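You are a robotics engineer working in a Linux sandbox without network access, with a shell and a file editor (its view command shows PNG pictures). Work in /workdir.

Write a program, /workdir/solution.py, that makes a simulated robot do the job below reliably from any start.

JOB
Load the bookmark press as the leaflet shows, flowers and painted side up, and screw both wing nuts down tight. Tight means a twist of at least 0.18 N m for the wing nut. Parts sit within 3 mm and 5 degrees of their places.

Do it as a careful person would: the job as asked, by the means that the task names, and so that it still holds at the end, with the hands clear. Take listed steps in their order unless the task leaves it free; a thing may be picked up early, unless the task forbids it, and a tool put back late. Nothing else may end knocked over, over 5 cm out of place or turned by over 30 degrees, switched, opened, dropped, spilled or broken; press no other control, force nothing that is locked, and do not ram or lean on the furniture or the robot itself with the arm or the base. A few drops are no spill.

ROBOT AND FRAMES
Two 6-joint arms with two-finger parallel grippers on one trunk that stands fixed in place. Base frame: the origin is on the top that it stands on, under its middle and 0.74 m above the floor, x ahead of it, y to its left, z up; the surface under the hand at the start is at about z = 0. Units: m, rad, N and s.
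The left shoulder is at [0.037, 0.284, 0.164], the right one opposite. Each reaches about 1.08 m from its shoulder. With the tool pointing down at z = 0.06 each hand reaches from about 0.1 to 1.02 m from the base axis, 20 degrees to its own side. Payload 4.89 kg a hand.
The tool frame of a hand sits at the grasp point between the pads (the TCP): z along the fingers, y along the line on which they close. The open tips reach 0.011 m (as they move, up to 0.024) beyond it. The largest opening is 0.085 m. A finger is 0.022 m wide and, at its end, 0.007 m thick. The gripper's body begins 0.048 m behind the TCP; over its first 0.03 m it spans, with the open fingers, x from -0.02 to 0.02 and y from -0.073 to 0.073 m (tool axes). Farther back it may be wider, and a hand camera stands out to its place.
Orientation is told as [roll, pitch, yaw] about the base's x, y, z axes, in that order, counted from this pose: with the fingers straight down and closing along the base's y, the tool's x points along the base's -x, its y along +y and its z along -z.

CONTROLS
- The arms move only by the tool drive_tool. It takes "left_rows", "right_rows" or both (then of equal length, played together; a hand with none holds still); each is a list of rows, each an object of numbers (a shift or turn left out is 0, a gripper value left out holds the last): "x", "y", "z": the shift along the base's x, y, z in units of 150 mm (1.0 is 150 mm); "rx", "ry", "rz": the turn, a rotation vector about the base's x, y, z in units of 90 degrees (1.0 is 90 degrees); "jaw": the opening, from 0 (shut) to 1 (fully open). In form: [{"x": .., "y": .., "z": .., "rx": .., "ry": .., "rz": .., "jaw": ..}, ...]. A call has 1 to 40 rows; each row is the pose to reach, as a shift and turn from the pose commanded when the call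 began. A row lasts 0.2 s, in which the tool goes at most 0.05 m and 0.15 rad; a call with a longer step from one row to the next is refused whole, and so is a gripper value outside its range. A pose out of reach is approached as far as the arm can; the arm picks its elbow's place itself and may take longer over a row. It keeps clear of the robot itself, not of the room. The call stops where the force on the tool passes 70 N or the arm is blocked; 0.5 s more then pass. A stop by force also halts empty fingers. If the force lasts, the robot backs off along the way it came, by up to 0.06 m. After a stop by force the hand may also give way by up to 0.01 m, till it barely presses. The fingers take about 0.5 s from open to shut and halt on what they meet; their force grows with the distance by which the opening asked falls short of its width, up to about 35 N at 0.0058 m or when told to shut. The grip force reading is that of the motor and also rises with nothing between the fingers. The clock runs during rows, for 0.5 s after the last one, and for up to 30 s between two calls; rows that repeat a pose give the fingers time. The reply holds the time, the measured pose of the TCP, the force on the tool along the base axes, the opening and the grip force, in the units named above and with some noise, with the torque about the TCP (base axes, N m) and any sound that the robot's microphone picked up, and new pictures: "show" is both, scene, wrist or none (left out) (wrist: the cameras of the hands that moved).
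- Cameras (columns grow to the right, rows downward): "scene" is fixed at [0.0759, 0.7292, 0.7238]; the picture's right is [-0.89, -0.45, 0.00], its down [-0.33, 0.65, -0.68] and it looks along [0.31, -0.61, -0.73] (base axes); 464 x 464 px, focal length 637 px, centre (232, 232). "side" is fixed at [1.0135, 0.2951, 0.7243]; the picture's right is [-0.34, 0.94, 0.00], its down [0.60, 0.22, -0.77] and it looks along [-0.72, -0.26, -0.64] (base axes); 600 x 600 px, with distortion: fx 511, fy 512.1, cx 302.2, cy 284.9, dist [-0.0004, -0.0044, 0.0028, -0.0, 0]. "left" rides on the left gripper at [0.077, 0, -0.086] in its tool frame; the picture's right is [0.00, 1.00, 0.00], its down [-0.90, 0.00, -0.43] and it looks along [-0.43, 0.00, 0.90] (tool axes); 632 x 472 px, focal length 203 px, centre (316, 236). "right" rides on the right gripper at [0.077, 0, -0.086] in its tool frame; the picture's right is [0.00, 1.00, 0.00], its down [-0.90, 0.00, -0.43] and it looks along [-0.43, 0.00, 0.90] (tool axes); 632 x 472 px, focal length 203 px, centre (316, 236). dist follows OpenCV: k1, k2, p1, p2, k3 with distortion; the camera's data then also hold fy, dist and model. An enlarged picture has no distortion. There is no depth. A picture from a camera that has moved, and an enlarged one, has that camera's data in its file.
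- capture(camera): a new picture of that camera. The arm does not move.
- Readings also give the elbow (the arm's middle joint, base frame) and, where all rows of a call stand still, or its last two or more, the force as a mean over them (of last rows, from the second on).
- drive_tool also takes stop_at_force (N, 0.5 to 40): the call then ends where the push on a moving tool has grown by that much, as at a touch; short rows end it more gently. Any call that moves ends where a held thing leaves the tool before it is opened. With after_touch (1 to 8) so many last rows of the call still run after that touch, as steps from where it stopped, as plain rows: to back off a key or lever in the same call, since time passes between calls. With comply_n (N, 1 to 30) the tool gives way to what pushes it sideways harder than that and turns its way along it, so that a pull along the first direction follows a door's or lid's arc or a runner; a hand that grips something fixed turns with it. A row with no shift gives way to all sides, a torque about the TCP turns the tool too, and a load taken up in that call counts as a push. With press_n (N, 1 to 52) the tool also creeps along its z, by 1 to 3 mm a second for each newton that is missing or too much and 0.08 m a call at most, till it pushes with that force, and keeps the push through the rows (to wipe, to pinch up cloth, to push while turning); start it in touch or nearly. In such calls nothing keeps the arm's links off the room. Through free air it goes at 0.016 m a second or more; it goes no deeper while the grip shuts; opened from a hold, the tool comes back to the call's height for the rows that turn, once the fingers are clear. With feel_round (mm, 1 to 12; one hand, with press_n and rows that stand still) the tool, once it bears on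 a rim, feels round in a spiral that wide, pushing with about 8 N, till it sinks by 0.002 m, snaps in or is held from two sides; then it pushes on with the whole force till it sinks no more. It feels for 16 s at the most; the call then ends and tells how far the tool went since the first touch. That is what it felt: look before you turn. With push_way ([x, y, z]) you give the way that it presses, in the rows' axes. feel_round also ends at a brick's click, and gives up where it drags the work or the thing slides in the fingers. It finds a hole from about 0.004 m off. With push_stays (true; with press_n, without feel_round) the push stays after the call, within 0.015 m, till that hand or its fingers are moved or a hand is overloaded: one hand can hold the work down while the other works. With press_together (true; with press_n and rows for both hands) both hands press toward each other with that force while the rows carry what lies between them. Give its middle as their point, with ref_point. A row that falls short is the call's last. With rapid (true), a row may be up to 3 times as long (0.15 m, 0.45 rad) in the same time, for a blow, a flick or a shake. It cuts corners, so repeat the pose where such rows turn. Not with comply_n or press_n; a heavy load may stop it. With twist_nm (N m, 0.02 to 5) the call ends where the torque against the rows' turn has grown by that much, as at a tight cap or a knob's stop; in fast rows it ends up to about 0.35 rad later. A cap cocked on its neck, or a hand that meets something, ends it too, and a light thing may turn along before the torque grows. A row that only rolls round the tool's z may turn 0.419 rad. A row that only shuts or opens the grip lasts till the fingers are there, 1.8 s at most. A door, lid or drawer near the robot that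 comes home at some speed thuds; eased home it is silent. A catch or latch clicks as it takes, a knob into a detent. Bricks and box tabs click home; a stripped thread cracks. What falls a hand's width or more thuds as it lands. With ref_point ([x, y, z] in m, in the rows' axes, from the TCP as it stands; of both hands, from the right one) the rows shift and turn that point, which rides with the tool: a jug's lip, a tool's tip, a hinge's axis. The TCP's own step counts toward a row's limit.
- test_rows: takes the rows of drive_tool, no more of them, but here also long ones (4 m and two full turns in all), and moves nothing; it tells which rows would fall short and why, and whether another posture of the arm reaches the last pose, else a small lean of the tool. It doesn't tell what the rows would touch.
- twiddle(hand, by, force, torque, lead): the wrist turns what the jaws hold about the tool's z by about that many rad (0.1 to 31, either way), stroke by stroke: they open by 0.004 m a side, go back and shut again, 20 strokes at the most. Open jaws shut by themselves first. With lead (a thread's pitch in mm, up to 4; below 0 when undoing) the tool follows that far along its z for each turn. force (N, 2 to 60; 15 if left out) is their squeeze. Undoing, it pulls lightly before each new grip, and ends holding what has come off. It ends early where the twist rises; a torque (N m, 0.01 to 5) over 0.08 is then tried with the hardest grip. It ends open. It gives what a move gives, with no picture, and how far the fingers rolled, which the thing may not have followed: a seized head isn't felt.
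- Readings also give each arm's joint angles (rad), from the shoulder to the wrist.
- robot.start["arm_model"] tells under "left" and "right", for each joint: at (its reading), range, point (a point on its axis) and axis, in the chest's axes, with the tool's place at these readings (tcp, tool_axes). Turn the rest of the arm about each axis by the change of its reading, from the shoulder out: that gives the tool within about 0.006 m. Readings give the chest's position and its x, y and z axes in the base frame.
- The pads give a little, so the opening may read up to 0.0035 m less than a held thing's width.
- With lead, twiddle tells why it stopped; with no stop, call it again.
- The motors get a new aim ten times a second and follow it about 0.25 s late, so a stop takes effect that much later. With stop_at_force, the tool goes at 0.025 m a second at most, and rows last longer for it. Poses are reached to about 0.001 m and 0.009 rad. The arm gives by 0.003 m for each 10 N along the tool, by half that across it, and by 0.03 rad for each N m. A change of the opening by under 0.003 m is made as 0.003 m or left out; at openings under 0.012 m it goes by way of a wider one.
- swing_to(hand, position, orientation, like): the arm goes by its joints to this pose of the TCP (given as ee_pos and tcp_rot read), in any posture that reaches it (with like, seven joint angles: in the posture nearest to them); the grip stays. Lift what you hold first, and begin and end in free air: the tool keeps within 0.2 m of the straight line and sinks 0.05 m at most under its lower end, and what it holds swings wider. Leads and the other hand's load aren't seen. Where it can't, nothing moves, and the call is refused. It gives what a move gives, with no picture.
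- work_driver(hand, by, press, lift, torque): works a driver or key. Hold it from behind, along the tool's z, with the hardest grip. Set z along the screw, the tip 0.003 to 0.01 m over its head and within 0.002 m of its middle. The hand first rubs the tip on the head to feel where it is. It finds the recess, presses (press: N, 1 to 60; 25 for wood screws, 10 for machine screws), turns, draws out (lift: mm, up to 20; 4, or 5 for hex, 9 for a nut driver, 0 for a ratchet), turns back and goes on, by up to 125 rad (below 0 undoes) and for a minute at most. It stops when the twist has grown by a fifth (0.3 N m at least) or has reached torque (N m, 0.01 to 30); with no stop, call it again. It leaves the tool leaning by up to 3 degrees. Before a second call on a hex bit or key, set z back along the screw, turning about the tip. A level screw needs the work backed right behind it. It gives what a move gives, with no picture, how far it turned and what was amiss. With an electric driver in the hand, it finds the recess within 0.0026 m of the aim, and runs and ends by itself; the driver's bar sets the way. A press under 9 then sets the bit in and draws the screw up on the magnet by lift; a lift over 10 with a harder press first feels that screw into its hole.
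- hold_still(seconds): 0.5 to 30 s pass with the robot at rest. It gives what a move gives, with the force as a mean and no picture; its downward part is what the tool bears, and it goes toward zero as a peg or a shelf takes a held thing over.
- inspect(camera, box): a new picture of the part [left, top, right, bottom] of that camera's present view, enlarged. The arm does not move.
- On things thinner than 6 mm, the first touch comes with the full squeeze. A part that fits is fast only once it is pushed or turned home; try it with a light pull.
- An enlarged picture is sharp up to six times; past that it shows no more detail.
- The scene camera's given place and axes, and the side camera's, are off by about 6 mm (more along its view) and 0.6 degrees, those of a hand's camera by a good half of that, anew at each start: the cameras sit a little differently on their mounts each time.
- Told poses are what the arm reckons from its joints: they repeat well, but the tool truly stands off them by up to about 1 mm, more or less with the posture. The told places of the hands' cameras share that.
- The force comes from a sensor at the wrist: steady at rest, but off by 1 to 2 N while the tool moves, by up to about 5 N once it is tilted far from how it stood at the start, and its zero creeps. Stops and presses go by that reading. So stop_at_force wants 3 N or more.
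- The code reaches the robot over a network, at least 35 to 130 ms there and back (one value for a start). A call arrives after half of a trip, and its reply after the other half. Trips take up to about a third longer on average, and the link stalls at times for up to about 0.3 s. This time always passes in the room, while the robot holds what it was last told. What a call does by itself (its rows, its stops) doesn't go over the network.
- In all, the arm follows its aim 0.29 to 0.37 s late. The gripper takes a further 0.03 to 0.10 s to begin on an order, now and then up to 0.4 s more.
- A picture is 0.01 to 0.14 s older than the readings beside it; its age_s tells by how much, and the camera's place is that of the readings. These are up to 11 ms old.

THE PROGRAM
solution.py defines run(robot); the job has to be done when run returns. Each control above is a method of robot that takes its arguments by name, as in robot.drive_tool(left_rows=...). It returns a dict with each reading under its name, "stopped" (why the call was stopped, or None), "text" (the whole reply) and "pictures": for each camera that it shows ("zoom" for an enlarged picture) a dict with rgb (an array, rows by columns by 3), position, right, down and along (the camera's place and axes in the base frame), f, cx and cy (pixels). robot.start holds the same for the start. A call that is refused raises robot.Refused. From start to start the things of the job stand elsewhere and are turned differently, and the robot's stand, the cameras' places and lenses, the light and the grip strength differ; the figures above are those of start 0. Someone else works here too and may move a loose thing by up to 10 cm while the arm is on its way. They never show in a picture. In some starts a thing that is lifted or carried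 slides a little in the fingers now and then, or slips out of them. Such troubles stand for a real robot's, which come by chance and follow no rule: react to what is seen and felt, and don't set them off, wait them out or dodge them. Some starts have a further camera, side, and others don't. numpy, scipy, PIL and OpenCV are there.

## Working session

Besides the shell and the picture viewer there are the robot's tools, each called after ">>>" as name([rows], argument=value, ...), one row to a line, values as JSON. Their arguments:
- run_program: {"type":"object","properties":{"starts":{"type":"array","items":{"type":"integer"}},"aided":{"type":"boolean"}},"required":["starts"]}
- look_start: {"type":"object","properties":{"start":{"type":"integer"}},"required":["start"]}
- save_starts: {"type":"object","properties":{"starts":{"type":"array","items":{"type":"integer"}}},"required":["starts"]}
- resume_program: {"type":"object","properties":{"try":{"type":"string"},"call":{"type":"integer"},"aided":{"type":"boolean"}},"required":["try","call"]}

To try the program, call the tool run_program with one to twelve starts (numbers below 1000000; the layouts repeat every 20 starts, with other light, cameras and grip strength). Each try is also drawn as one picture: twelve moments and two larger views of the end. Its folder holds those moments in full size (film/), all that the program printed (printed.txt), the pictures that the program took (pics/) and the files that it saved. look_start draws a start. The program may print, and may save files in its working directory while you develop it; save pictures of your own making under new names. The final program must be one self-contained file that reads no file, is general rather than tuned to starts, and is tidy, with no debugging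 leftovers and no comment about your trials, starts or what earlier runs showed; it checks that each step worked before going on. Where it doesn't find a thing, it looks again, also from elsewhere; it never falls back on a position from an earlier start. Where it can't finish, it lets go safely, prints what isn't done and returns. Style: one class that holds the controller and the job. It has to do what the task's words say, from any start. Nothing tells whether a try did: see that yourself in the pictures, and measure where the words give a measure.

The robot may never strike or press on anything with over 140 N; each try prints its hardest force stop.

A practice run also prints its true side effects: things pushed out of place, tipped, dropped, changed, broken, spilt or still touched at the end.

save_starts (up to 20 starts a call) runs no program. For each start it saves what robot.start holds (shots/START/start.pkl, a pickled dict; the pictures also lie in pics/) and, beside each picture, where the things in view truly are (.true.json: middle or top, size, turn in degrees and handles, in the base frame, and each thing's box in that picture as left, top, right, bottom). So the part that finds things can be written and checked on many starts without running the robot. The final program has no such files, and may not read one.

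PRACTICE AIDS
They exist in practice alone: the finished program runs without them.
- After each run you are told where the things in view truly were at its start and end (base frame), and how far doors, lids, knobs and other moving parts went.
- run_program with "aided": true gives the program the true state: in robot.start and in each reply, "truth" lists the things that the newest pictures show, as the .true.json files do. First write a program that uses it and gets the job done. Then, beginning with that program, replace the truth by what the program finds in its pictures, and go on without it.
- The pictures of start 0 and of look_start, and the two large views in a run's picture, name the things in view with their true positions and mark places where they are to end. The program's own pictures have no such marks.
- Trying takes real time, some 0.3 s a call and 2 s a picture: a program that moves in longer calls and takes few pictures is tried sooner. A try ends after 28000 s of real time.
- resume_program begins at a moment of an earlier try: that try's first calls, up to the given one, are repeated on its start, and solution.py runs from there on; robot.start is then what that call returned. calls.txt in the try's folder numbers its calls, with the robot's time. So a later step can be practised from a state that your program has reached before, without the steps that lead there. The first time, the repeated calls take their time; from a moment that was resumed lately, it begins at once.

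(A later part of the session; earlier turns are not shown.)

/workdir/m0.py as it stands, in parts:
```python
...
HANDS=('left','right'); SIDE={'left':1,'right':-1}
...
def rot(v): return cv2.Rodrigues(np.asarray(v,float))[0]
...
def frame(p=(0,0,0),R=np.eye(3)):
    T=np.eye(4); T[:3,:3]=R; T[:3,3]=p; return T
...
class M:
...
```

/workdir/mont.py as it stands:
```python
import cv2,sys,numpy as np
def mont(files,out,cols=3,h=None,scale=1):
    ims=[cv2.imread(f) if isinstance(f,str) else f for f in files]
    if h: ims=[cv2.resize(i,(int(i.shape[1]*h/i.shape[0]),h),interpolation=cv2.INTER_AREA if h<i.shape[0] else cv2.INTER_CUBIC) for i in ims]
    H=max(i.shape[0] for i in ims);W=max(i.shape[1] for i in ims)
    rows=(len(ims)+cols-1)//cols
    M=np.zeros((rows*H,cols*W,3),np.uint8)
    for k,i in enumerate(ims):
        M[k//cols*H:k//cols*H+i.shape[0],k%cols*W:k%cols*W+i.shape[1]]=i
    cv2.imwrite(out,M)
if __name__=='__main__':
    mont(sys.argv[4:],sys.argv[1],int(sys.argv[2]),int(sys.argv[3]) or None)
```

>>> run_program(starts=[10,11,12,13,14,15,16,17,18,19], aided=true)

```text
start 10: the program ran to its end; ended at 35 s after 17 calls; force stops 0; side effects: none; picture: runs/018_start10/film.png
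truly, at the start (base frame, m): bookmark press base middle [0.354, 0.027, 0.031], turned -56.0 degrees; corrugated card middle [0.316, 0.258, 0.021], turned -11.0 degrees; pansy blotter middle [0.383, -0.304, 0.022], turned 3.0 degrees; corrugated card middle [0.378, -0.22, 0.021], turned 3.0 degrees; daisy blotter middle [0.349, 0.423, 0.022], turned -11.0 degrees; corrugated card middle [0.333, 0.34, 0.021], turned -11.0 degrees; painted press board middle [0.373, -0.136, 0.025], turned 3.0 degrees; wing nut middle [0.266, 0.159, 0.007], turned -109.0 degrees; wing nut middle [0.164, -0.162, 0.007], turned 48.0 degrees; bookmark press leaflet middle [0.612, 0.075, 0.133], turned -89.0 degrees; brush washer plug middle [0.824, 0.2, 0.06], turned 90.0 degrees; pencil sharpener crank middle [0.937, -0.21, 0.119], turned to -0.0 degrees (shut 0.0, open 360.0); pencil sharpener shavings tray middle [0.876, -0.21, 0.021], slid to 0.0 (shut 0.0, open 0.055); blotter rest board middle [0.345, -0.222, 0.01], turned -87.0 degrees; brush washer cord middle [0.863, 0.195, 0.009]
truly, at the end (base frame, m): bookmark press base middle [0.354, 0.027, 0.031], turned -56.0 degrees; corrugated card middle [0.316, 0.258, 0.021], turned -11.0 degrees; pansy blotter middle [0.383, -0.304, 0.022], turned 3.0 degrees; corrugated card middle [0.378, -0.22, 0.021], turned 3.0 degrees; daisy blotter middle [0.349, 0.423, 0.022], turned -11.0 degrees; corrugated card middle [0.333, 0.34, 0.021], turned -11.0 degrees; painted press board middle [0.373, -0.136, 0.025], turned 3.0 degrees; wing nut middle [0.266, 0.159, 0.007], turned -109.0 degrees; wing nut middle [0.164, -0.162, 0.007], turned 48.0 degrees; bookmark press leaflet middle [0.612, 0.075, 0.133], turned -89.0 degrees; blotter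 rest board middle [0.345, -0.222, 0.01], turned -87.0 degrees; card rest board middle [0.3, 0.347, 0.01], turned -101.0 degrees; lid rest board middle [0.555, 0.15, -0.164], turned -90.0 degrees
truly, parts that move: pencil sharpener crank turns from 0 (shut) to 360 (open) degrees: -0 at the start, -0 to -0 on the way, -0 at the end; pencil sharpener shavings tray slides from 0 (shut) to 55 (open) mm: 0 at the start, 0 to 0 on the way, 0 at the end

start 11: the program ran to its end; ended at 34 s after 17 calls; force stops 0; side effects: none; picture: runs/018_start11/film.png
truly, at the start (base frame, m): bookmark press base middle [0.329, -0.005, 0.031], turned -142.0 degrees; corrugated card middle [0.328, 0.192, 0.021], turned -2.0 degrees; pansy blotter middle [0.376, -0.353, 0.022], turned 11.0 degrees; corrugated card middle [0.36, -0.27, 0.021], turned 11.0 degrees; daisy blotter middle [0.335, 0.36, 0.022], turned -2.0 degrees; corrugated card middle [0.332, 0.276, 0.021], turned -2.0 degrees; painted press board middle [0.345, -0.188, 0.025], turned 11.0 degrees; wing nut middle [0.461, 0.115, 0.007], turned -151.0 degrees; wing nut middle [0.231, -0.36, 0.016], turned 126.0 degrees; bookmark press leaflet middle [0.607, 0.0, 0.133], turned -90.0 degrees; blotter rest board middle [0.328, -0.276, 0.01], turned -79.0 degrees; card rest board middle [0.299, 0.278, 0.01], turned -92.0 degrees
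truly, at the end (base frame, m): bookmark press base middle [0.329, -0.005, 0.031], turned -142.0 degrees; corrugated card middle [0.328, 0.192, 0.021], turned -2.0 degrees; pansy blotter middle [0.376, -0.353, 0.022], turned 11.0 degrees; corrugated card middle [0.36, -0.27, 0.021], turned 11.0 degrees; daisy blotter middle [0.335, 0.36, 0.022], turned -2.0 degrees; corrugated card middle [0.332, 0.276, 0.021], turned -2.0 degrees; painted press board middle [0.345, -0.188, 0.025], turned 11.0 degrees; wing nut middle [0.461, 0.115, 0.007], turned -151.0 degrees; wing nut middle [0.231, -0.36, 0.016], turned 126.0 degrees; bookmark press leaflet middle [0.607, 0.0, 0.133], turned -90.0 degrees; blotter rest board middle [0.328, -0.276, 0.01], turned -79.0 degrees; card rest board middle [0.299, 0.278, 0.01], turned -92.0 degrees

start 12: the program ran to its end; ended at 35 s after 17 calls; force stops 0; side effects: none; picture: runs/018_start12/film.png
truly, at the start (base frame, m): bookmark press base middle [0.363, 0.03, 0.031], turned -86.0 degrees; corrugated card middle [0.347, 0.245, 0.021], turned 12.0 degrees; pansy blotter middle [0.388, -0.319, 0.022], turned 0.0 degrees; corrugated card middle [0.388, -0.235, 0.021], turned 0.0 degrees; daisy blotter middle [0.312, 0.409, 0.022], turned 12.0 degrees; corrugated card middle [0.329, 0.327, 0.021], turned 12.0 degrees; painted press board middle [0.388, -0.151, 0.025], turned 0.0 degrees; wing nut middle [0.256, 0.118, 0.007], turned 113.0 degrees; wing nut middle [0.194, -0.157, 0.007], turned 83.0 degrees; bookmark press leaflet middle [0.609, 0.078, 0.133], turned -89.0 degrees; pencil sharpener crank middle [0.937, -0.21, 0.119], turned to -0.0 degrees (shut 0.0, open 360.0); blotter rest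 board middle [0.355, -0.235, 0.01], turned -90.0 degrees; bud vase middle [0.85, 0.0, 0.067], turned 0.0 degrees; brush washer bowl middle [0.96, 0.202, 0.083], turned 90.0 degrees; brush washer scrub mat middle [0.96, 0.2, 0.057], turned to -0.0 degrees (shut 0.0, open 360.0); paint tube middle [0.94, -0.01, 0.064], turned 90.0 degrees
truly, at the end (base frame, m): bookmark press base middle [0.363, 0.03, 0.031], turned -86.0 degrees; corrugated card middle [0.347, 0.245, 0.021], turned 12.0 degrees; pansy blotter middle [0.388, -0.319, 0.022], turned 0.0 degrees; corrugated card middle [0.388, -0.235, 0.021], turned 0.0 degrees; daisy blotter middle [0.312, 0.409, 0.022], turned 12.0 degrees; corrugated card middle [0.329, 0.327, 0.021], turned 12.0 degrees; painted press board middle [0.388, -0.151, 0.025], turned 0.0 degrees; wing nut middle [0.256, 0.118, 0.007], turned 113.0 degrees; wing nut middle [0.194, -0.157, 0.007], turned 83.0 degrees; bookmark press leaflet middle [0.609, 0.078, 0.133], turned -89.0 degrees; blotter rest board middle [0.355, -0.235, 0.01], turned -90.0 degrees; card rest board middle [0.297, 0.32, 0.01], turned -78.0 degrees
truly, parts that move: pencil sharpener crank turns from 0 (shut) to 360 (open) degrees: -0 at the start, -0 to -0 on the way, -0 at the end; brush washer scrub mat turns from 0 (shut) to 360 (open) degrees: -0 at the start, -0 to -0 on the way, -0 at the end

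start 13: the program ran to its end; ended at 34 s after 17 calls; force stops 0; side effects: none; picture: runs/018_start13/film.png
truly, at the start (base frame, m): bookmark press base middle [0.332, 0.079, 0.031], turned -82.0 degrees; corrugated card middle [0.376, 0.26, 0.021], turned -1.0 degrees; pansy blotter middle [0.363, -0.317, 0.022], turned 20.0 degrees; corrugated card middle [0.334, -0.238, 0.021], turned 20.0 degrees; daisy blotter middle [0.378, 0.428, 0.022], turned -1.0 degrees; corrugated card middle [0.377, 0.344, 0.021], turned -1.0 degrees; painted press board middle [0.306, -0.159, 0.025], turned 20.0 degrees; wing nut middle [0.172, 0.196, 0.007], turned 88.0 degrees; wing nut middle [0.239, -0.349, 0.016], turned 21.0 degrees; bookmark press leaflet middle [0.611, 0.044, 0.133], turned -90.0 degrees; brush washer plug middle [0.824, 0.2, 0.06], turned 90.0 degrees; card rest board middle [0.344, 0.344, 0.01], turned -91.0 degrees; bud vase middle [0.85, 0.0, 0.067], turned 0.0 degrees; brush washer cord middle [0.863, 0.195, 0.009]; clear case lid middle [0.555, 0.178, -0.148], turned 0.0 degrees; blotter rest board middle [0.303, -0.249, 0.01], turned -70.0 degrees
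truly, at the end (base frame, m): bookmark press base middle [0.332, 0.079, 0.031], turned -82.0 degrees; corrugated card middle [0.376, 0.26, 0.021], turned -1.0 degrees; pansy blotter middle [0.363, -0.317, 0.022], turned 20.0 degrees; corrugated card middle [0.334, -0.238, 0.021], turned 20.0 degrees; daisy blotter middle [0.378, 0.428, 0.022], turned -1.0 degrees; corrugated card middle [0.377, 0.344, 0.021], turned -1.0 degrees; painted press board middle [0.306, -0.159, 0.025], turned 20.0 degrees; wing nut middle [0.172, 0.196, 0.007], turned 88.0 degrees; wing nut middle [0.239, -0.349, 0.016], turned 21.0 degrees; bookmark press leaflet middle [0.611, 0.044, 0.133], turned -90.0 degrees; card rest board middle [0.344, 0.344, 0.01], turned -91.0 degrees; blotter rest board middle [0.303, -0.249, 0.01], turned -70.0 degrees; clear case lid middle [0.555, 0.178, -0.148], turned 0.0 degrees; lid rest board middle [0.555, 0.15, -0.164], turned -90.0 degrees

start 14: the program ran to its end; ended at 34 s after 16 calls; force stops 0; side effects: none; picture: runs/018_start14/film.png
truly, at the start (base frame, m): bookmark press base middle [0.275, -0.003, 0.031], turned 23.0 degrees; corrugated card middle [0.323, 0.201, 0.021], turned -4.0 degrees; pansy blotter middle [0.329, -0.387, 0.022], turned 5.0 degrees; corrugated card middle [0.321, -0.304, 0.021], turned 5.0 degrees; daisy blotter middle [0.335, 0.369, 0.022], turned -4.0 degrees; corrugated card middle [0.329, 0.285, 0.021], turned -4.0 degrees; painted press board middle [0.314, -0.22, 0.025], turned 5.0 degrees; wing nut middle [0.195, 0.397, 0.016], turned 29.0 degrees; wing nut middle [0.119, -0.14, 0.007], turned 66.0 degrees; bookmark press leaflet middle [0.565, -0.002, 0.133], turned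 -92.0 degrees; brush washer plug middle [0.774, 0.15, 0.06], turned 90.0 degrees; brush washer cord middle [0.813, 0.145, 0.009]; bud vase middle [0.8, -0.05, 0.067], turned 0.0 degrees; card rest board middle [0.296, 0.287, 0.01], turned -94.0 degrees; brush washer bowl middle [0.91, 0.152, 0.083], turned 90.0 degrees; brush washer scrub mat middle [0.91, 0.15, 0.057], turned to -0.0 degrees (shut 0.0, open 360.0)
truly, at the end (base frame, m): bookmark press base middle [0.275, -0.003, 0.031], turned 23.0 degrees; corrugated card middle [0.323, 0.201, 0.021], turned -4.0 degrees; pansy blotter middle [0.329, -0.387, 0.022], turned 5.0 degrees; corrugated card middle [0.321, -0.304, 0.021], turned 5.0 degrees; daisy blotter middle [0.335, 0.369, 0.022], turned -4.0 degrees; corrugated card middle [0.329, 0.285, 0.021], turned -4.0 degrees; painted press board middle [0.314, -0.22, 0.025], turned 5.0 degrees; wing nut middle [0.195, 0.397, 0.016], turned 29.0 degrees; wing nut middle [0.119, -0.14, 0.007], turned 66.0 degrees; bookmark press leaflet middle [0.565, -0.002, 0.133], turned -92.0 degrees; card rest board middle [0.296, 0.287, 0.01], turned -94.0 degrees; blotter rest board middle [0.289, -0.306, 0.01], turned -85.0 degrees; lid rest board middle [0.505, 0.1, -0.164], turned -90.0 degrees
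truly, parts that move: brush washer scrub mat turns from 0 (shut) to 360 (open) degrees: -0 at the start, -0 to -0 on the way, -0 at the end

start 15: the program ran to its end; ended at 34 s after 17 calls; force stops 0; side effects: none; picture: runs/018_start15/film.png
truly, at the start (base frame, m): bookmark press base middle [0.273, 0.019, 0.031], turned 37.0 degrees; corrugated card middle [0.371, 0.247, 0.021], turned 2.0 degrees; pansy blotter middle [0.368, -0.319, 0.022], turned 4.0 degrees; corrugated card middle [0.362, -0.235, 0.021], turned 4.0 degrees; daisy blotter middle [0.365, 0.415, 0.022], turned 2.0 degrees; corrugated card middle [0.368, 0.331, 0.021], turned 2.0 degrees; painted press board middle [0.357, -0.152, 0.025], turned 4.0 degrees; wing nut middle [0.423, 0.473, 0.007], turned -22.0 degrees; wing nut middle [0.213, -0.34, 0.016], turned -10.0 degrees; bookmark press leaflet middle [0.597, 0.019, 0.133], turned -91.0 degrees; brush washer plug middle [0.824, 0.2, 0.06], turned 90.0 degrees; card rest board middle [0.335, 0.33, 0.01], turned -88.0 degrees; pencil sharpener crank middle [0.937, -0.21, 0.119], turned to -0.0 degrees (shut 0.0, open 360.0); blotter rest board middle [0.329, -0.238, 0.01], turned -86.0 degrees
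truly, at the end (base frame, m): bookmark press base middle [0.273, 0.019, 0.031], turned 37.0 degrees; corrugated card middle [0.371, 0.247, 0.021], turned 2.0 degrees; pansy blotter middle [0.368, -0.319, 0.022], turned 4.0 degrees; corrugated card middle [0.362, -0.235, 0.021], turned 4.0 degrees; daisy blotter middle [0.365, 0.415, 0.022], turned 2.0 degrees; corrugated card middle [0.368, 0.331, 0.021], turned 2.0 degrees; painted press board middle [0.357, -0.152, 0.025], turned 4.0 degrees; wing nut middle [0.423, 0.473, 0.007], turned -22.0 degrees; wing nut middle [0.213, -0.34, 0.016], turned -10.0 degrees; blotter rest board middle [0.329, -0.238, 0.01], turned -86.0 degrees; bookmark press leaflet middle [0.597, 0.019, 0.133], turned -91.0 degrees; card rest board middle [0.335, 0.33, 0.01], turned -88.0 degrees; lid rest board middle [0.555, 0.15, -0.164], turned -90.0 degrees
truly, parts that move: pencil sharpener crank turns from 0 (shut) to 360 (open) degrees: -0 at the start, -0 to -0 on the way, -0 at the end

start 16: the program ran to its end; ended at 34 s after 16 calls; force stops 0; side effects: none; picture: runs/018_start16/film.png
truly, at the start (base frame, m): bookmark press base middle [0.294, 0.111, 0.031], turned 143.0 degrees; corrugated card middle [0.305, 0.299, 0.021], turned -4.0 degrees; pansy blotter middle [0.324, -0.263, 0.022], turned 14.0 degrees; corrugated card middle [0.305, -0.181, 0.021], turned 14.0 degrees; daisy blotter middle [0.318, 0.467, 0.022], turned -4.0 degrees; corrugated card middle [0.311, 0.383, 0.021], turned -4.0 degrees; painted press board middle [0.285, -0.1, 0.025], turned 14.0 degrees; wing nut middle [0.168, 0.342, 0.016], turned -74.0 degrees; wing nut middle [0.111, -0.112, 0.016], turned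 -52.0 degrees; brush washer plug middle [0.774, 0.25, 0.06], turned 90.0 degrees; bookmark press leaflet middle [0.567, 0.098, 0.133], turned -91.0 degrees; paint palette middle [0.85, 0.48, 0.006], turned 12.0 degrees; pencil sharpener crank middle [0.887, -0.16, 0.119], turned to -0.0 degrees (shut 0.0, open 360.0); blotter rest board middle [0.272, -0.189, 0.01], turned -76.0 degrees; pencil sharpener shavings tray middle [0.826, -0.16, 0.021], slid to 0.0 (shut 0.0, open 0.055); brush washer bowl middle [0.91, 0.252, 0.083], turned 90.0 degrees
truly, at the end (base frame, m): bookmark press base middle [0.294, 0.111, 0.031], turned 143.0 degrees; corrugated card middle [0.305, 0.299, 0.021], turned -4.0 degrees; pansy blotter middle [0.324, -0.263, 0.022], turned 14.0 degrees; corrugated card middle [0.305, -0.181, 0.021], turned 14.0 degrees; daisy blotter middle [0.318, 0.467, 0.022], turned -4.0 degrees; corrugated card middle [0.311, 0.383, 0.021], turned -4.0 degrees; painted press board middle [0.285, -0.1, 0.025], turned 14.0 degrees; wing nut middle [0.168, 0.342, 0.016], turned -74.0 degrees; wing nut middle [0.111, -0.112, 0.016], turned -52.0 degrees; bookmark press leaflet middle [0.567, 0.098, 0.133], turned -91.0 degrees; card rest board middle [0.278, 0.386, 0.01], turned -94.0 degrees; blotter rest board middle [0.272, -0.189, 0.01], turned -76.0 degrees
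truly, parts that move: pencil sharpener crank turns from 0 (shut) to 360 (open) degrees: -0 at the start, -0 to -0 on the way, -0 at the end; pencil sharpener shavings tray slides from 0 (shut) to 55 (open) mm: 0 at the start, 0 to 0 on the way, 0 at the end

start 17: the program ran to its end; ended at 36 s after 17 calls; force stops 0; side effects: none; picture: runs/018_start17/film.png
truly, at the start (base frame, m): bookmark press base middle [0.355, 0.067, 0.031], turned -75.0 degrees; corrugated card middle [0.349, 0.272, 0.021], turned 3.0 degrees; pansy blotter middle [0.323, -0.308, 0.022], turned -4.0 degrees; corrugated card middle [0.329, -0.224, 0.021], turned -4.0 degrees; daisy blotter middle [0.34, 0.44, 0.022], turned 3.0 degrees; corrugated card middle [0.345, 0.356, 0.021], turned 3.0 degrees; painted press board middle [0.335, -0.14, 0.025], turned -4.0 degrees; wing nut middle [0.246, 0.078, 0.007], turned 12.0 degrees; wing nut middle [0.164, -0.041, 0.007], turned 6.0 degrees; bookmark press leaflet middle [0.609, 0.025, 0.133], turned -91.0 degrees; blotter rest board middle [0.296, -0.222, 0.01], turned -94.0 degrees; card rest board middle [0.312, 0.354, 0.01], turned -87.0 degrees; bud vase middle [0.85, 0.0, 0.067], turned 0.0 degrees; pencil sharpener crank middle [0.937, -0.21, 0.119], turned to -0.0 degrees (shut 0.0, open 360.0)
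truly, at the end (base frame, m): bookmark press base middle [0.355, 0.067, 0.031], turned -75.0 degrees; corrugated card middle [0.349, 0.272, 0.021], turned 3.0 degrees; pansy blotter middle [0.323, -0.308, 0.022], turned -4.0 degrees; corrugated card middle [0.329, -0.224, 0.021], turned -4.0 degrees; daisy blotter middle [0.34, 0.44, 0.022], turned 3.0 degrees; corrugated card middle [0.345, 0.356, 0.021], turned 3.0 degrees; painted press board middle [0.335, -0.14, 0.025], turned -4.0 degrees; wing nut middle [0.246, 0.078, 0.007], turned 12.0 degrees; wing nut middle [0.164, -0.041, 0.007], turned 6.0 degrees; bookmark press leaflet middle [0.609, 0.025, 0.133], turned -91.0 degrees; card rest board middle [0.312, 0.354, 0.01], turned -87.0 degrees; blotter rest board middle [0.296, -0.222, 0.01], turned -94.0 degrees
truly, parts that move: pencil sharpener crank turns from 0 (shut) to 360 (open) degrees: -0 at the start, -0 to -0 on the way, -0 at the end

start 18: the program ran to its end; ended at 34 s after 15 calls; force stops 0; side effects: none; picture: runs/018_start18/film.png
truly, at the start (base frame, m): bookmark press base middle [0.317, 0.001, 0.031], turned 125.0 degrees; corrugated card middle [0.309, 0.182, 0.021], turned 5.0 degrees; pansy blotter middle [0.338, -0.369, 0.022], turned 0.0 degrees; corrugated card middle [0.338, -0.285, 0.021], turned 0.0 degrees; daisy blotter middle [0.293, 0.349, 0.022], turned 5.0 degrees; corrugated card middle [0.301, 0.265, 0.021], turned 5.0 degrees; painted press board middle [0.338, -0.201, 0.025], turned 0.0 degrees; wing nut middle [0.12, 0.19, 0.007], turned 161.0 degrees; wing nut middle [0.115, -0.17, 0.007], turned 121.0 degrees; bookmark press leaflet middle [0.565, -0.04, 0.133], turned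 -91.0 degrees; brush washer plug middle [0.774, 0.15, 0.06], turned 90.0 degrees; blotter rest board middle [0.305, -0.285, 0.01], turned -90.0 degrees; brush washer cord middle [0.813, 0.145, 0.009]; bud vase middle [0.8, -0.05, 0.067], turned 0.0 degrees; brush washer bowl middle [0.91, 0.152, 0.083], turned 90.0 degrees; card rest board middle [0.268, 0.262, 0.01], turned -85.0 degrees
truly, at the end (base frame, m): bookmark press base middle [0.317, 0.001, 0.031], turned 125.0 degrees; corrugated card middle [0.309, 0.182, 0.021], turned 5.0 degrees; pansy blotter middle [0.338, -0.369, 0.022], turned 0.0 degrees; corrugated card middle [0.338, -0.285, 0.021], turned 0.0 degrees; daisy blotter middle [0.293, 0.349, 0.022], turned 5.0 degrees; corrugated card middle [0.301, 0.265, 0.021], turned 5.0 degrees; painted press board middle [0.338, -0.201, 0.025], turned 0.0 degrees; wing nut middle [0.12, 0.19, 0.007], turned 161.0 degrees; wing nut middle [0.115, -0.17, 0.007], turned 121.0 degrees; bookmark press leaflet middle [0.565, -0.04, 0.133], turned -91.0 degrees; card rest board middle [0.268, 0.262, 0.01], turned -85.0 degrees; blotter rest board middle [0.305, -0.285, 0.01], turned -90.0 degrees; clear case lid middle [0.505, 0.128, -0.148], turned 0.0 degrees; lid rest board middle [0.505, 0.1, -0.164], turned -90.0 degrees

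start 19: the program ran to its end; ended at 35 s after 16 calls; force stops 0; side effects: none; picture: runs/018_start19/film.png
truly, at the start (base frame, m): bookmark press base middle [0.339, -0.045, 0.031], turned -64.0 degrees; corrugated card middle [0.374, 0.168, 0.021], turned 1.0 degrees; pansy blotter middle [0.384, -0.43, 0.022], turned -1.0 degrees; corrugated card middle [0.385, -0.346, 0.021], turned -1.0 degrees; daisy blotter middle [0.372, 0.336, 0.022], turned 1.0 degrees; corrugated card middle [0.373, 0.252, 0.021], turned 1.0 degrees; painted press board middle [0.386, -0.262, 0.025], turned -1.0 degrees; wing nut middle [0.181, 0.081, 0.007], turned 163.0 degrees; wing nut middle [0.374, -0.514, 0.007], turned 86.0 degrees; bookmark press leaflet middle [0.609, -0.011, 0.133], turned -91.0 degrees; brush washer plug middle [0.824, 0.1, 0.06], turned 90.0 degrees; bud vase middle [0.85, -0.1, 0.067], turned 0.0 degrees; brush washer cord middle [0.863, 0.095, 0.009]; card rest board middle [0.34, 0.252, 0.01], turned -89.0 degrees; clear case lid middle [0.555, 0.078, -0.148], turned 0.0 degrees; lid rest board middle [0.555, 0.05, -0.164], turned -90.0 degrees
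truly, at the end (base frame, m): bookmark press base middle [0.339, -0.045, 0.031], turned -64.0 degrees; corrugated card middle [0.374, 0.168, 0.021], turned 1.0 degrees; pansy blotter middle [0.384, -0.43, 0.022], turned -1.0 degrees; corrugated card middle [0.385, -0.346, 0.021], turned -1.0 degrees; daisy blotter middle [0.372, 0.336, 0.022], turned 1.0 degrees; corrugated card middle [0.373, 0.252, 0.021], turned 1.0 degrees; painted press board middle [0.386, -0.262, 0.025], turned -1.0 degrees; wing nut middle [0.181, 0.081, 0.007], turned 163.0 degrees; wing nut middle [0.374, -0.514, 0.007], turned 86.0 degrees; bookmark press leaflet middle [0.609, -0.011, 0.133], turned -91.0 degrees; card rest board middle [0.34, 0.252, 0.01], turned -89.0 degrees; blotter rest board middle [0.352, -0.346, 0.01], turned -91.0 degrees; clear case lid middle [0.555, 0.078, -0.148], turned 0.0 degrees; lid rest board middle [0.555, 0.05, -0.164], turned -90.0 degrees
```

```bash
cd /workdir; mkdir -p data; for s in $(seq 0 19); do cp runs/01[78]_start$s/survey.pkl data/s$s.pkl; done; python3 - <<'EOF'
import pickle,cv2
from mont import mont
ims=[]
for s in range(20):
    d=pickle.load(open(f'data/s{s}.pkl','rb'))['data']
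    ims.append([x for x in d if x['tag']=='survey' and x['hand']==('left','right')[s%2]][0]['pic']['rgb'][...,::-1])
mont(ims,'v/a2.png',5,280)
EOF
```

```text
(no output)
```

View /workdir/v/a2.png

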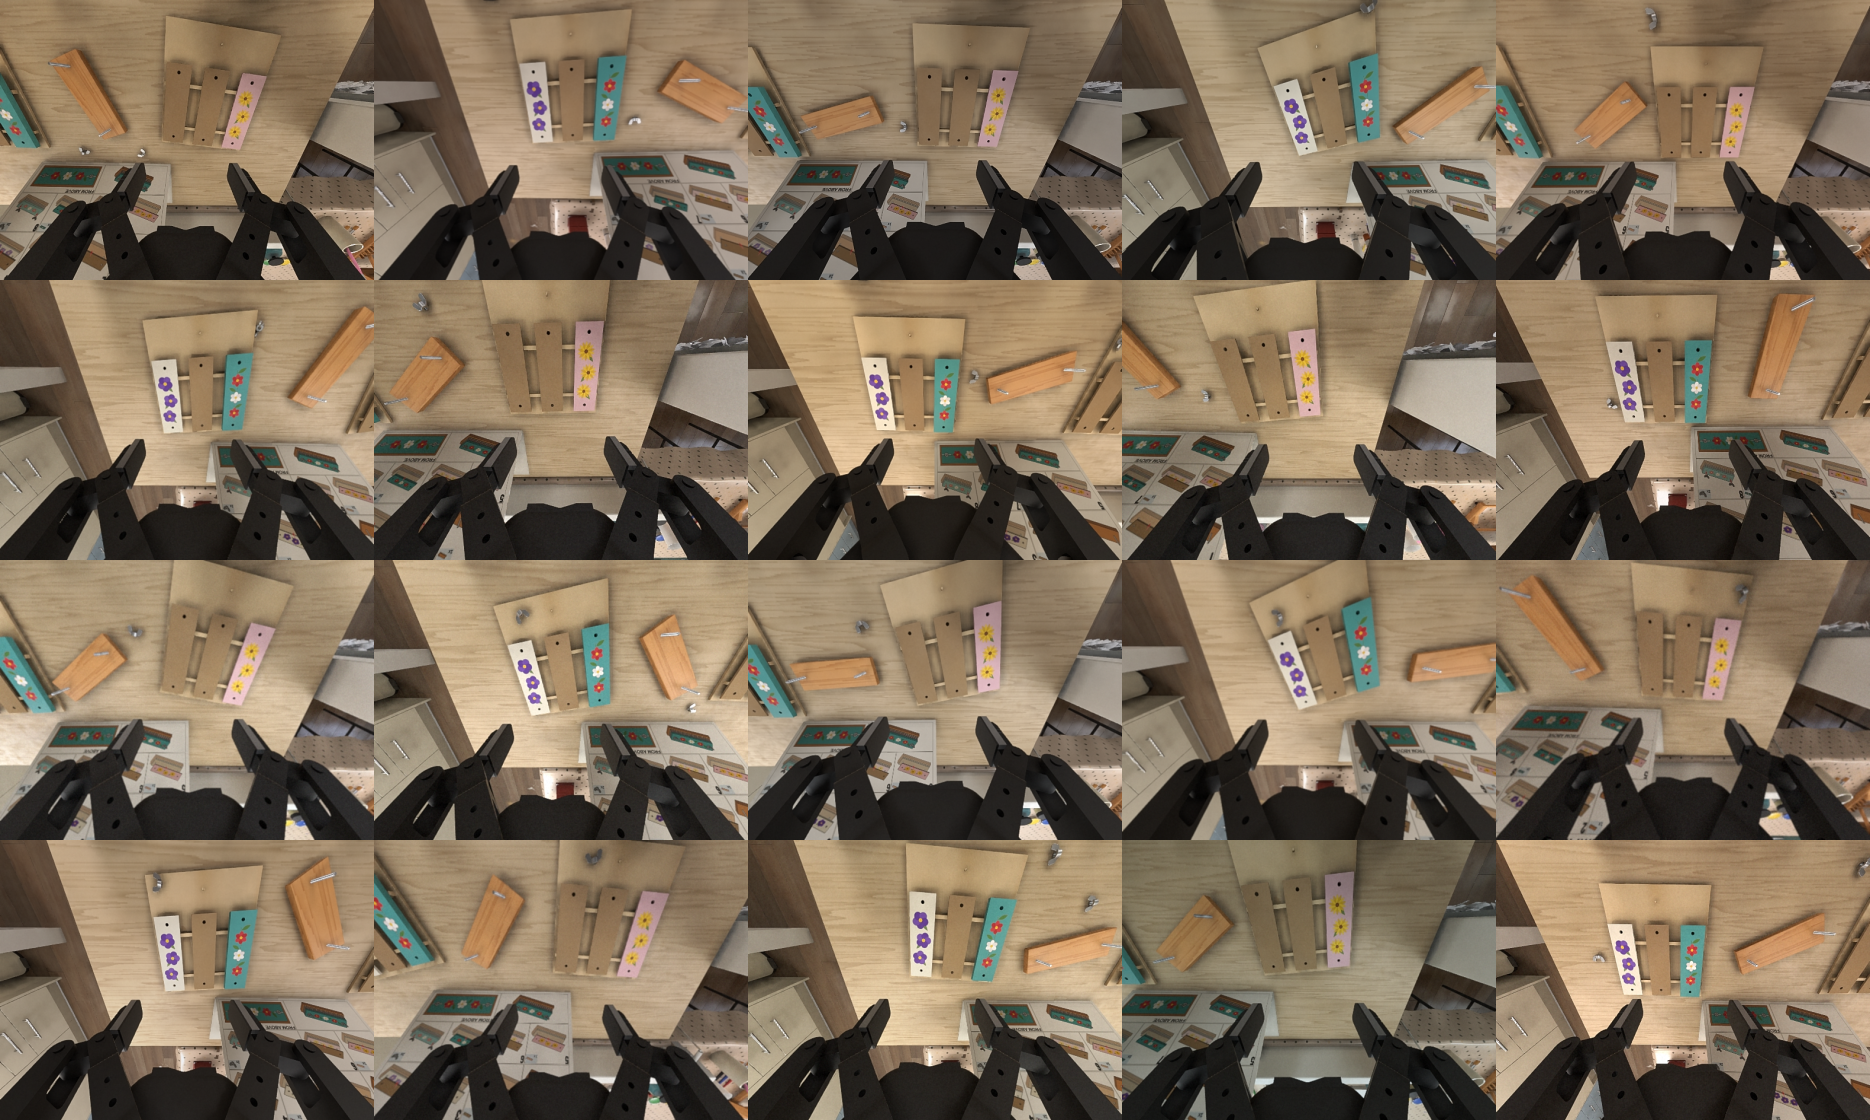

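```bash
cd /workdir; cat > cal0.py <<'EOF'
from m0 import *
from scipy.optimize import least_squares
import itertools
def load(s): return pickle.load(open(f'data/s{s}.pkl','rb'))
def mkview(x,E=np.eye(4)):
    p=x['pic']
    R=Rotation.from_matrix(np.array([p['right'],p['down'],p['along']]).T).as_matrix()
    return dict(rgb=p['rgb'],told=frame(p['position'],R),T=frame(p['position'],R)@E,f=p['f'],c=np.array([p['cx'],p['cy']])-0.5,tool=x['tool'],jaw=x['jaw'])
def project(v,X):
    d=(np.asarray(X)-v['T'][:3,3])@v['T'][:3,:3]
    return v['c']+v['f']*d[...,:2]/np.maximum(d[...,2:],1e-4)
def nudge(x): return frame(x[:3],rot(x[3:6]))
def ortho(v,centre,half,res,img=None):
    g=np.arange(-half,half,res); X=np.stack(np.broadcast_arrays(centre[0]+g[None,:],centre[1]+g[:,None],centre[2]),-1)
    uv=project(v,X).astype(np.float32)
    return cv2.remap(v['rgb'] if img is None else img,uv[...,0],uv[...,1],cv2.INTER_CUBIC),uv
def calibrate(views,centre,verbose=False):
    x=np.zeros(6); res=0.001; half=0.24
    for it in range(2):
        for v in views: v['T']=v['told']@nudge(x)
        maps=[]
        for v in views:
            im,uv=ortho(v,centre,half,res)
            ok=(uv[...,0]>1)&(uv[...,0]<630)&(uv[...,1]>1)&(uv[...,1]<262)
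            ok=cv2.erode(ok.astype(np.uint8),np.ones((21,21)))
            g=np.log(im[...,1:].astype(np.float32).sum(-1)+20)
            g=cv2.GaussianBlur(g,(0,0),1.0)-cv2.GaussianBlur(g,(0,0),6)
            maps.append((np.clip(128+300*g,0,255).astype(np.uint8),ok))
        A=[];B=[]
        for (i,(a,oa)),(j,(b,ob)) in itertools.combinations(enumerate(maps),2):
            p=cv2.goodFeaturesToTrack(a,120,0.02,6,mask=oa&ob,blockSize=7)
            if p is None: continue
            lk=dict(winSize=(15,15),maxLevel=2)
            q,_,err=cv2.calcOpticalFlowPyrLK(a,b,p,None,**lk)
            back=cv2.calcOpticalFlowPyrLK(b,a,q,None,**lk)[0]
            good=np.linalg.norm(back-p,axis=2)[:,0]<0.3
            for out,v,w in((A,views[i],p),(B,views[j],q)):
                X=np.c_[centre[:2]-half+w[good,0]*res,np.full(good.sum(),centre[2])]
                d=(X-v['T'][:3,3])@v['T'][:3,:3]
                out.append(np.c_[d/np.linalg.norm(d,axis=1,keepdims=True),np.tile(v['told'][:3].ravel(),(len(d),1))])
        A=np.vstack(A);B=np.vstack(B)
        def rays(M,x):
            T=M[:,3:].reshape(-1,3,4)
            return T[:,:,3]+T[:,:,:3]@x[:3],np.einsum('nij,nj->ni',T[:,:,:3],M[:,:3]@rot(x[3:]).T)
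        def miss(x):
            (a,u),(b,w)=rays(A,x),rays(B,x); n=np.cross(u,w)
            return np.r_[np.sum((b-a)*n,1)/np.linalg.norm(n,axis=1)*1000,x[:3]*10]
        for sc in (1.0,0.25): x=least_squares(miss,x,loss='cauchy',f_scale=sc,x_scale=0.001).x
        (a,u),(b,w)=rays(A,x),rays(B,x); n=np.cross(u,w)
        t=np.sum(np.cross(b-a,w)*n,1)/np.sum(n*n,1); P=a+u*t[:,None]
        r=miss(x)[:-3]; good=(np.abs(r)<0.4)&(np.linalg.norm(n,axis=1)>0.25)
        h=P[good,2]
        ds=np.arange(-0.012,0.012,0.0001); lv=np.array([0,0.009,0.023,0.024,0.031])
        sc=np.exp(-0.5*((h[None,:,None]+ds[:,None,None]-lv)/0.0006)**2).max(2).sum(1)
        x[:3]+=views[0]['told'][2,:3]*ds[sc.argmax()]
        if verbose: print(it,len(r),(x*1000).round(2),'mad',np.median(np.abs(r)).round(3),'inl',good.sum(),'dz',ds[sc.argmax()].round(4),sc.max().round())
    return x,h+ds[sc.argmax()],maps
if __name__=='__main__':
    import matplotlib; matplotlib.use('Agg'); import matplotlib.pyplot as plt
EOF
sed -i '$ d' cal0.py; sed -i '$ d' cal0.py
cat > t1.py <<'EOF'
from cal0 import *
from mont import mont
for s in range(6):
    D=load(s)
    for h in HANDS:
        V=[mkview(x) for x in D['data'] if x['tag']=='survey' and x['hand']==h]
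        c=np.array([0.33,0.28*SIDE[h],0.02]); t=time.time()
        x,hh,maps=calibrate(V,c,True)
        x1=calibrate(V[:3],c)[0]; x2=calibrate(V[3:],c)[0]
        print('   hi',(x1*1000).round(2),'lo',(x2*1000).round(2),round(time.time()-t,1))
        if s==0: print(np.histogram(hh*1000,np.arange(-3.5,35))[0])
        if s==0 and h=='left': mont([cv2.cvtColor(m[0]*m[1],cv2.COLOR_GRAY2BGR) for m in maps],'v/a3.png',3)
EOF
python3 t1.py
```

```text
0 662 [  4.63  -3.24  -3.45  -4.19 -23.01  38.82] mad 0.234 inl 268 dz -0.0043 169.0
1 653 [  5.92  -3.19  -3.3   -4.08 -30.05  53.84] mad 0.221 inl 260 dz -0.0031 171.0
   hi [   0.     -5.15   10.84  359.38  404.44 -351.79] lo [-1.00000e-02 -4.43000e+00  1.11800e+01 -6.75000e+00 -6.04240e+02
  1.23294e+03] 0.8
[  0   0   1   3   2   1   1   2   0   0   1   1   2   0   1   1   2   0
   0   0   3   0   4  12  16  26  37 125  18   0   0   0   0   0   0   0
   0   0]
0 1002 [ -9.88   2.71 -11.43  -0.99  35.7  -73.51] mad 0.196 inl 590 dz -0.012 22.0
1 1071 [-12.09   5.08 -15.51  -0.83  47.62 -97.78] mad 0.203 inl 614 dz -0.0119 3.0Traceback (most recent call last):
  File "/workdir/t1.py", line 9, in <module>
    x1=calibrate(V[:3],c)[0]; x2=calibrate(V[3:],c)[0]
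                                 ~~~~~~~~~^^^^^^^^^
  File "/workdir/cal0.py", line 41, in calibrate
    A=np.vstack(A);B=np.vstack(B)
    return _nx.concatenate(arrs, 0, dtype=dtype, casting=casting)
           ~~~~~~~~~~~~~~~^^^^^^^^^^^^^^^^^^^^^^^^^^^^^^^^^^^^^^^
ValueError: need at least one array to concatenate
```

View /workdir/v/a3.png

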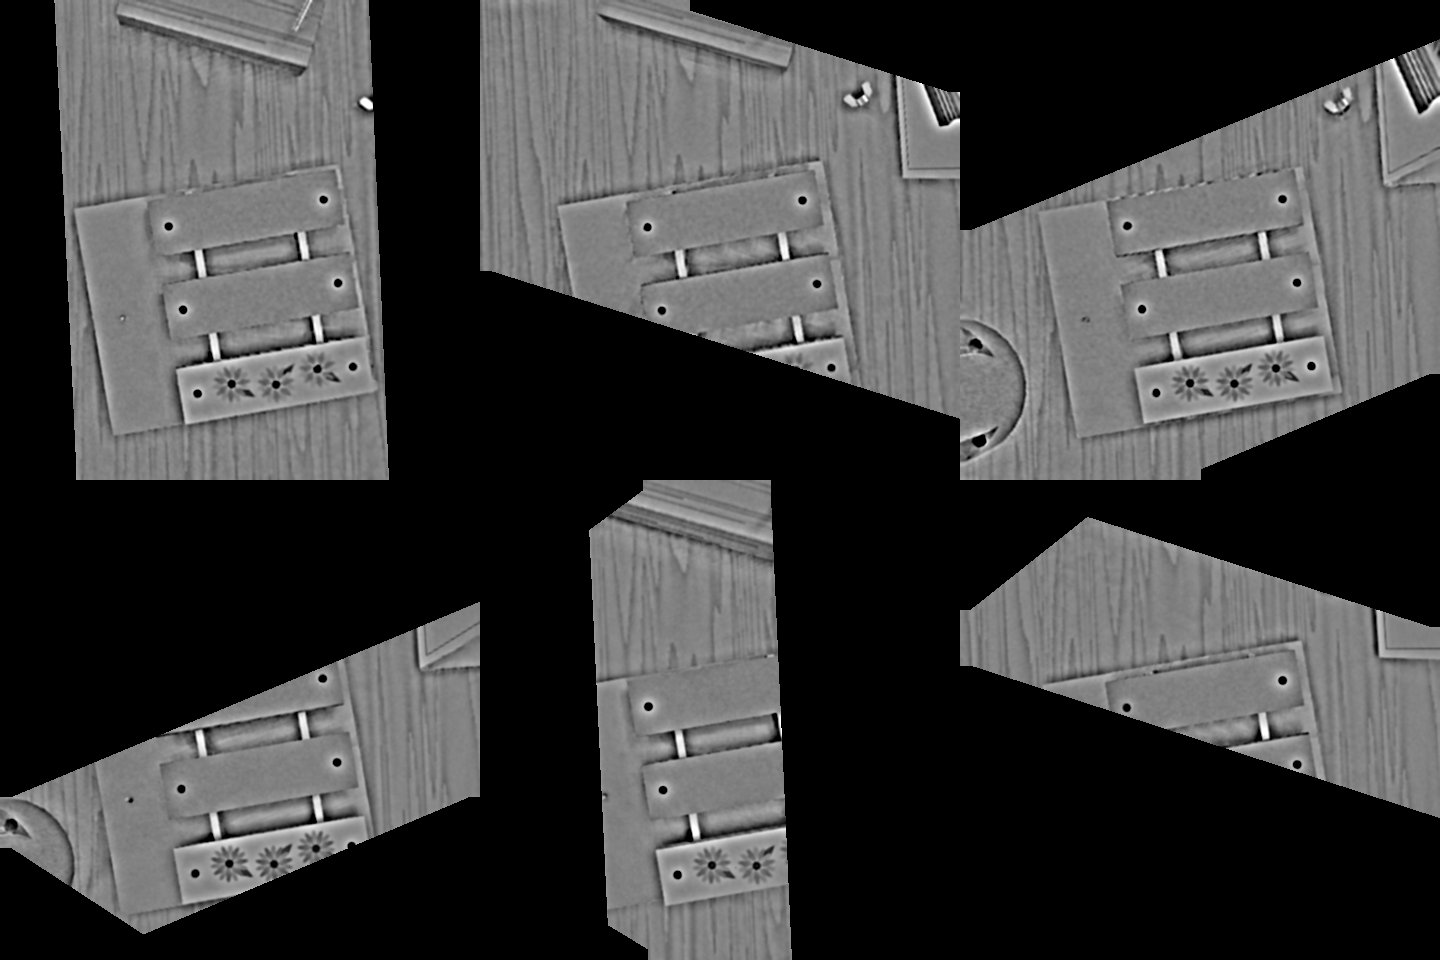

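```bash
cd /workdir; sed -i 's/,x\[:3\]\*10\]/,x[:3]*30,x[3:]*30]/; s/r=miss(x)\[:-3\]/r=miss(x)[:-6]/' cal0.py; cat > t1.py <<'EOF'
from cal0 import *
for s in range(8):
    D=load(s)
    for h in HANDS[:1]:
        V=[mkview(x) for x in D['data'] if x['tag'] in('survey','mid','press') and x['hand']==h]
        c=np.array([0.33,0.2*SIDE[h],0.02]); t=time.time()
        x,hh,maps=calibrate(V,c,True)
        x1=calibrate([V[i] for i in (0,1,2,6)],c)[0]; x2=calibrate([V[i] for i in (0,3,4,5,7)],c)[0]
        print('   hi',(x1*1000).round(2),'lo',(x2*1000).round(2),round(time.time()-t,1))
        if s==0: print(np.histogram(hh*1000,np.arange(-3.5,35))[0])
EOF
python3 t1.py
```

```text
0 934 [ 0.99 -3.42 -3.74 -4.65 -3.79 -0.16] mad 0.259 inl 431 dz 0.0021 287.0
1 906 [ 0.97 -3.45 -3.68 -4.66 -3.77 -0.18] mad 0.256 inl 417 dz 0.0026 291.0
   hi [ 0.92 -4.57 -3.9  -8.02 -3.78  0.03] lo [ 0.49 -3.68 -3.63 -4.94 -1.73 -1.22] 0.9
[  0   0   0   5   4   0   0   0   0   0   0   2   2   1   1   0   2   1
   0   1   5   5   8  13  25  40  61 219  19   1   0   0   0   0   0   0
   0   0]
0 643 [-0.27  2.34 -7.8  -1.54 -0.71 -1.27] mad 0.328 inl 249 dz 0.0011 142.0
1 655 [-0.21  2.38 -8.14 -1.79 -0.91 -1.43] mad 0.338 inl 249 dz -0.0001 134.0
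   hi [-0.57 79.24 11.23 -0.   -0.   -0.  ] lo [ -0.28  47.42 -99.88   0.65  -1.27  -1.7 ] 0.9
0 750 [-0.6  -6.35 11.28 -0.9   0.91 -3.87] mad 0.26 inl 328 dz 0.0014 129.0
1 596 [ -0.67 -10.08  19.21  -0.54   1.07  -3.72] mad 0.246 inl 246 dz 0.0041 96.0
   hi [ 0.   -5.18 10.83  0.    0.    0.  ] lo [-0.41  0.11 -1.51 -0.49 -0.43 -1.71] 0.8
0 857 [-0.88  0.59 -2.02  1.81 -2.43  2.18] mad 0.242 inl 417 dz -0.009 255.0
1 903 [-0.9   0.46 -1.96  1.55 -2.39  2.27] mad 0.249 inl 423 dz -0.0065 249.0
   hi [1.2000e-01 3.7430e+01 1.0106e+02 1.2100e+00 2.1097e+02 3.1000e-01] lo [-1.08  0.29 -2.53  0.3  -1.98  3.35] 0.9
0 873 [ 1.96 -6.04 17.63  3.02  6.26  1.96] mad 0.301 inl 377 dz 0.0023 153.0
1 615 [2.08 0.37 4.37 3.11 5.72 2.12] mad 0.319 inl 248 dz 0.0104 132.0
   hi [2.02 0.03 3.7  1.95 5.87 2.26] lo [2.17 0.07 4.43 1.84 5.45 2.46] 0.9
0 988 [ 2.13  0.96  4.7   1.55  1.81 -5.12] mad 0.243 inl 474 dz -0.0087 299.0
1 975 [ 2.13  3.95 -1.65  1.26  1.92 -5.25] mad 0.265 inl 468 dz -0.0061 232.0
   hi [ 0.   -5.16 10.83  0.    0.    0.  ] lo [ 2.21  0.31  5.27 -0.59  1.05 -1.05] 0.8
0 1067 [ 1.01 10.01 -6.54 -0.23 -0.35  7.85] mad 0.191 inl 630 dz -0.012 20.0
1 1150 [ 0.96  7.65 -1.6  -0.27 -0.18  7.99] mad 0.22 inl 627 dz -0.0119 390.0
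   hi [ 0.89  4.07  5.47 -1.    0.13  7.95] lo [ 1.04  4.65  5.31 -0.1  -0.49  5.13] 0.9
0 938 [ 0.42 -4.51  5.58  8.41 -2.92 -4.72] mad 0.208 inl 527 dz 0.0103 366.0
1 1067 [ 0.41 -4.49  5.46  8.41 -2.83 -4.87] mad 0.218 inl 605 dz 0.0049 426.0
   hi [  0.7    6.73 -17.79   9.16  -3.72  -5.4 ] lo [ 0.66 -4.27  4.45  8.67 -4.05 -6.36] 0.9
```

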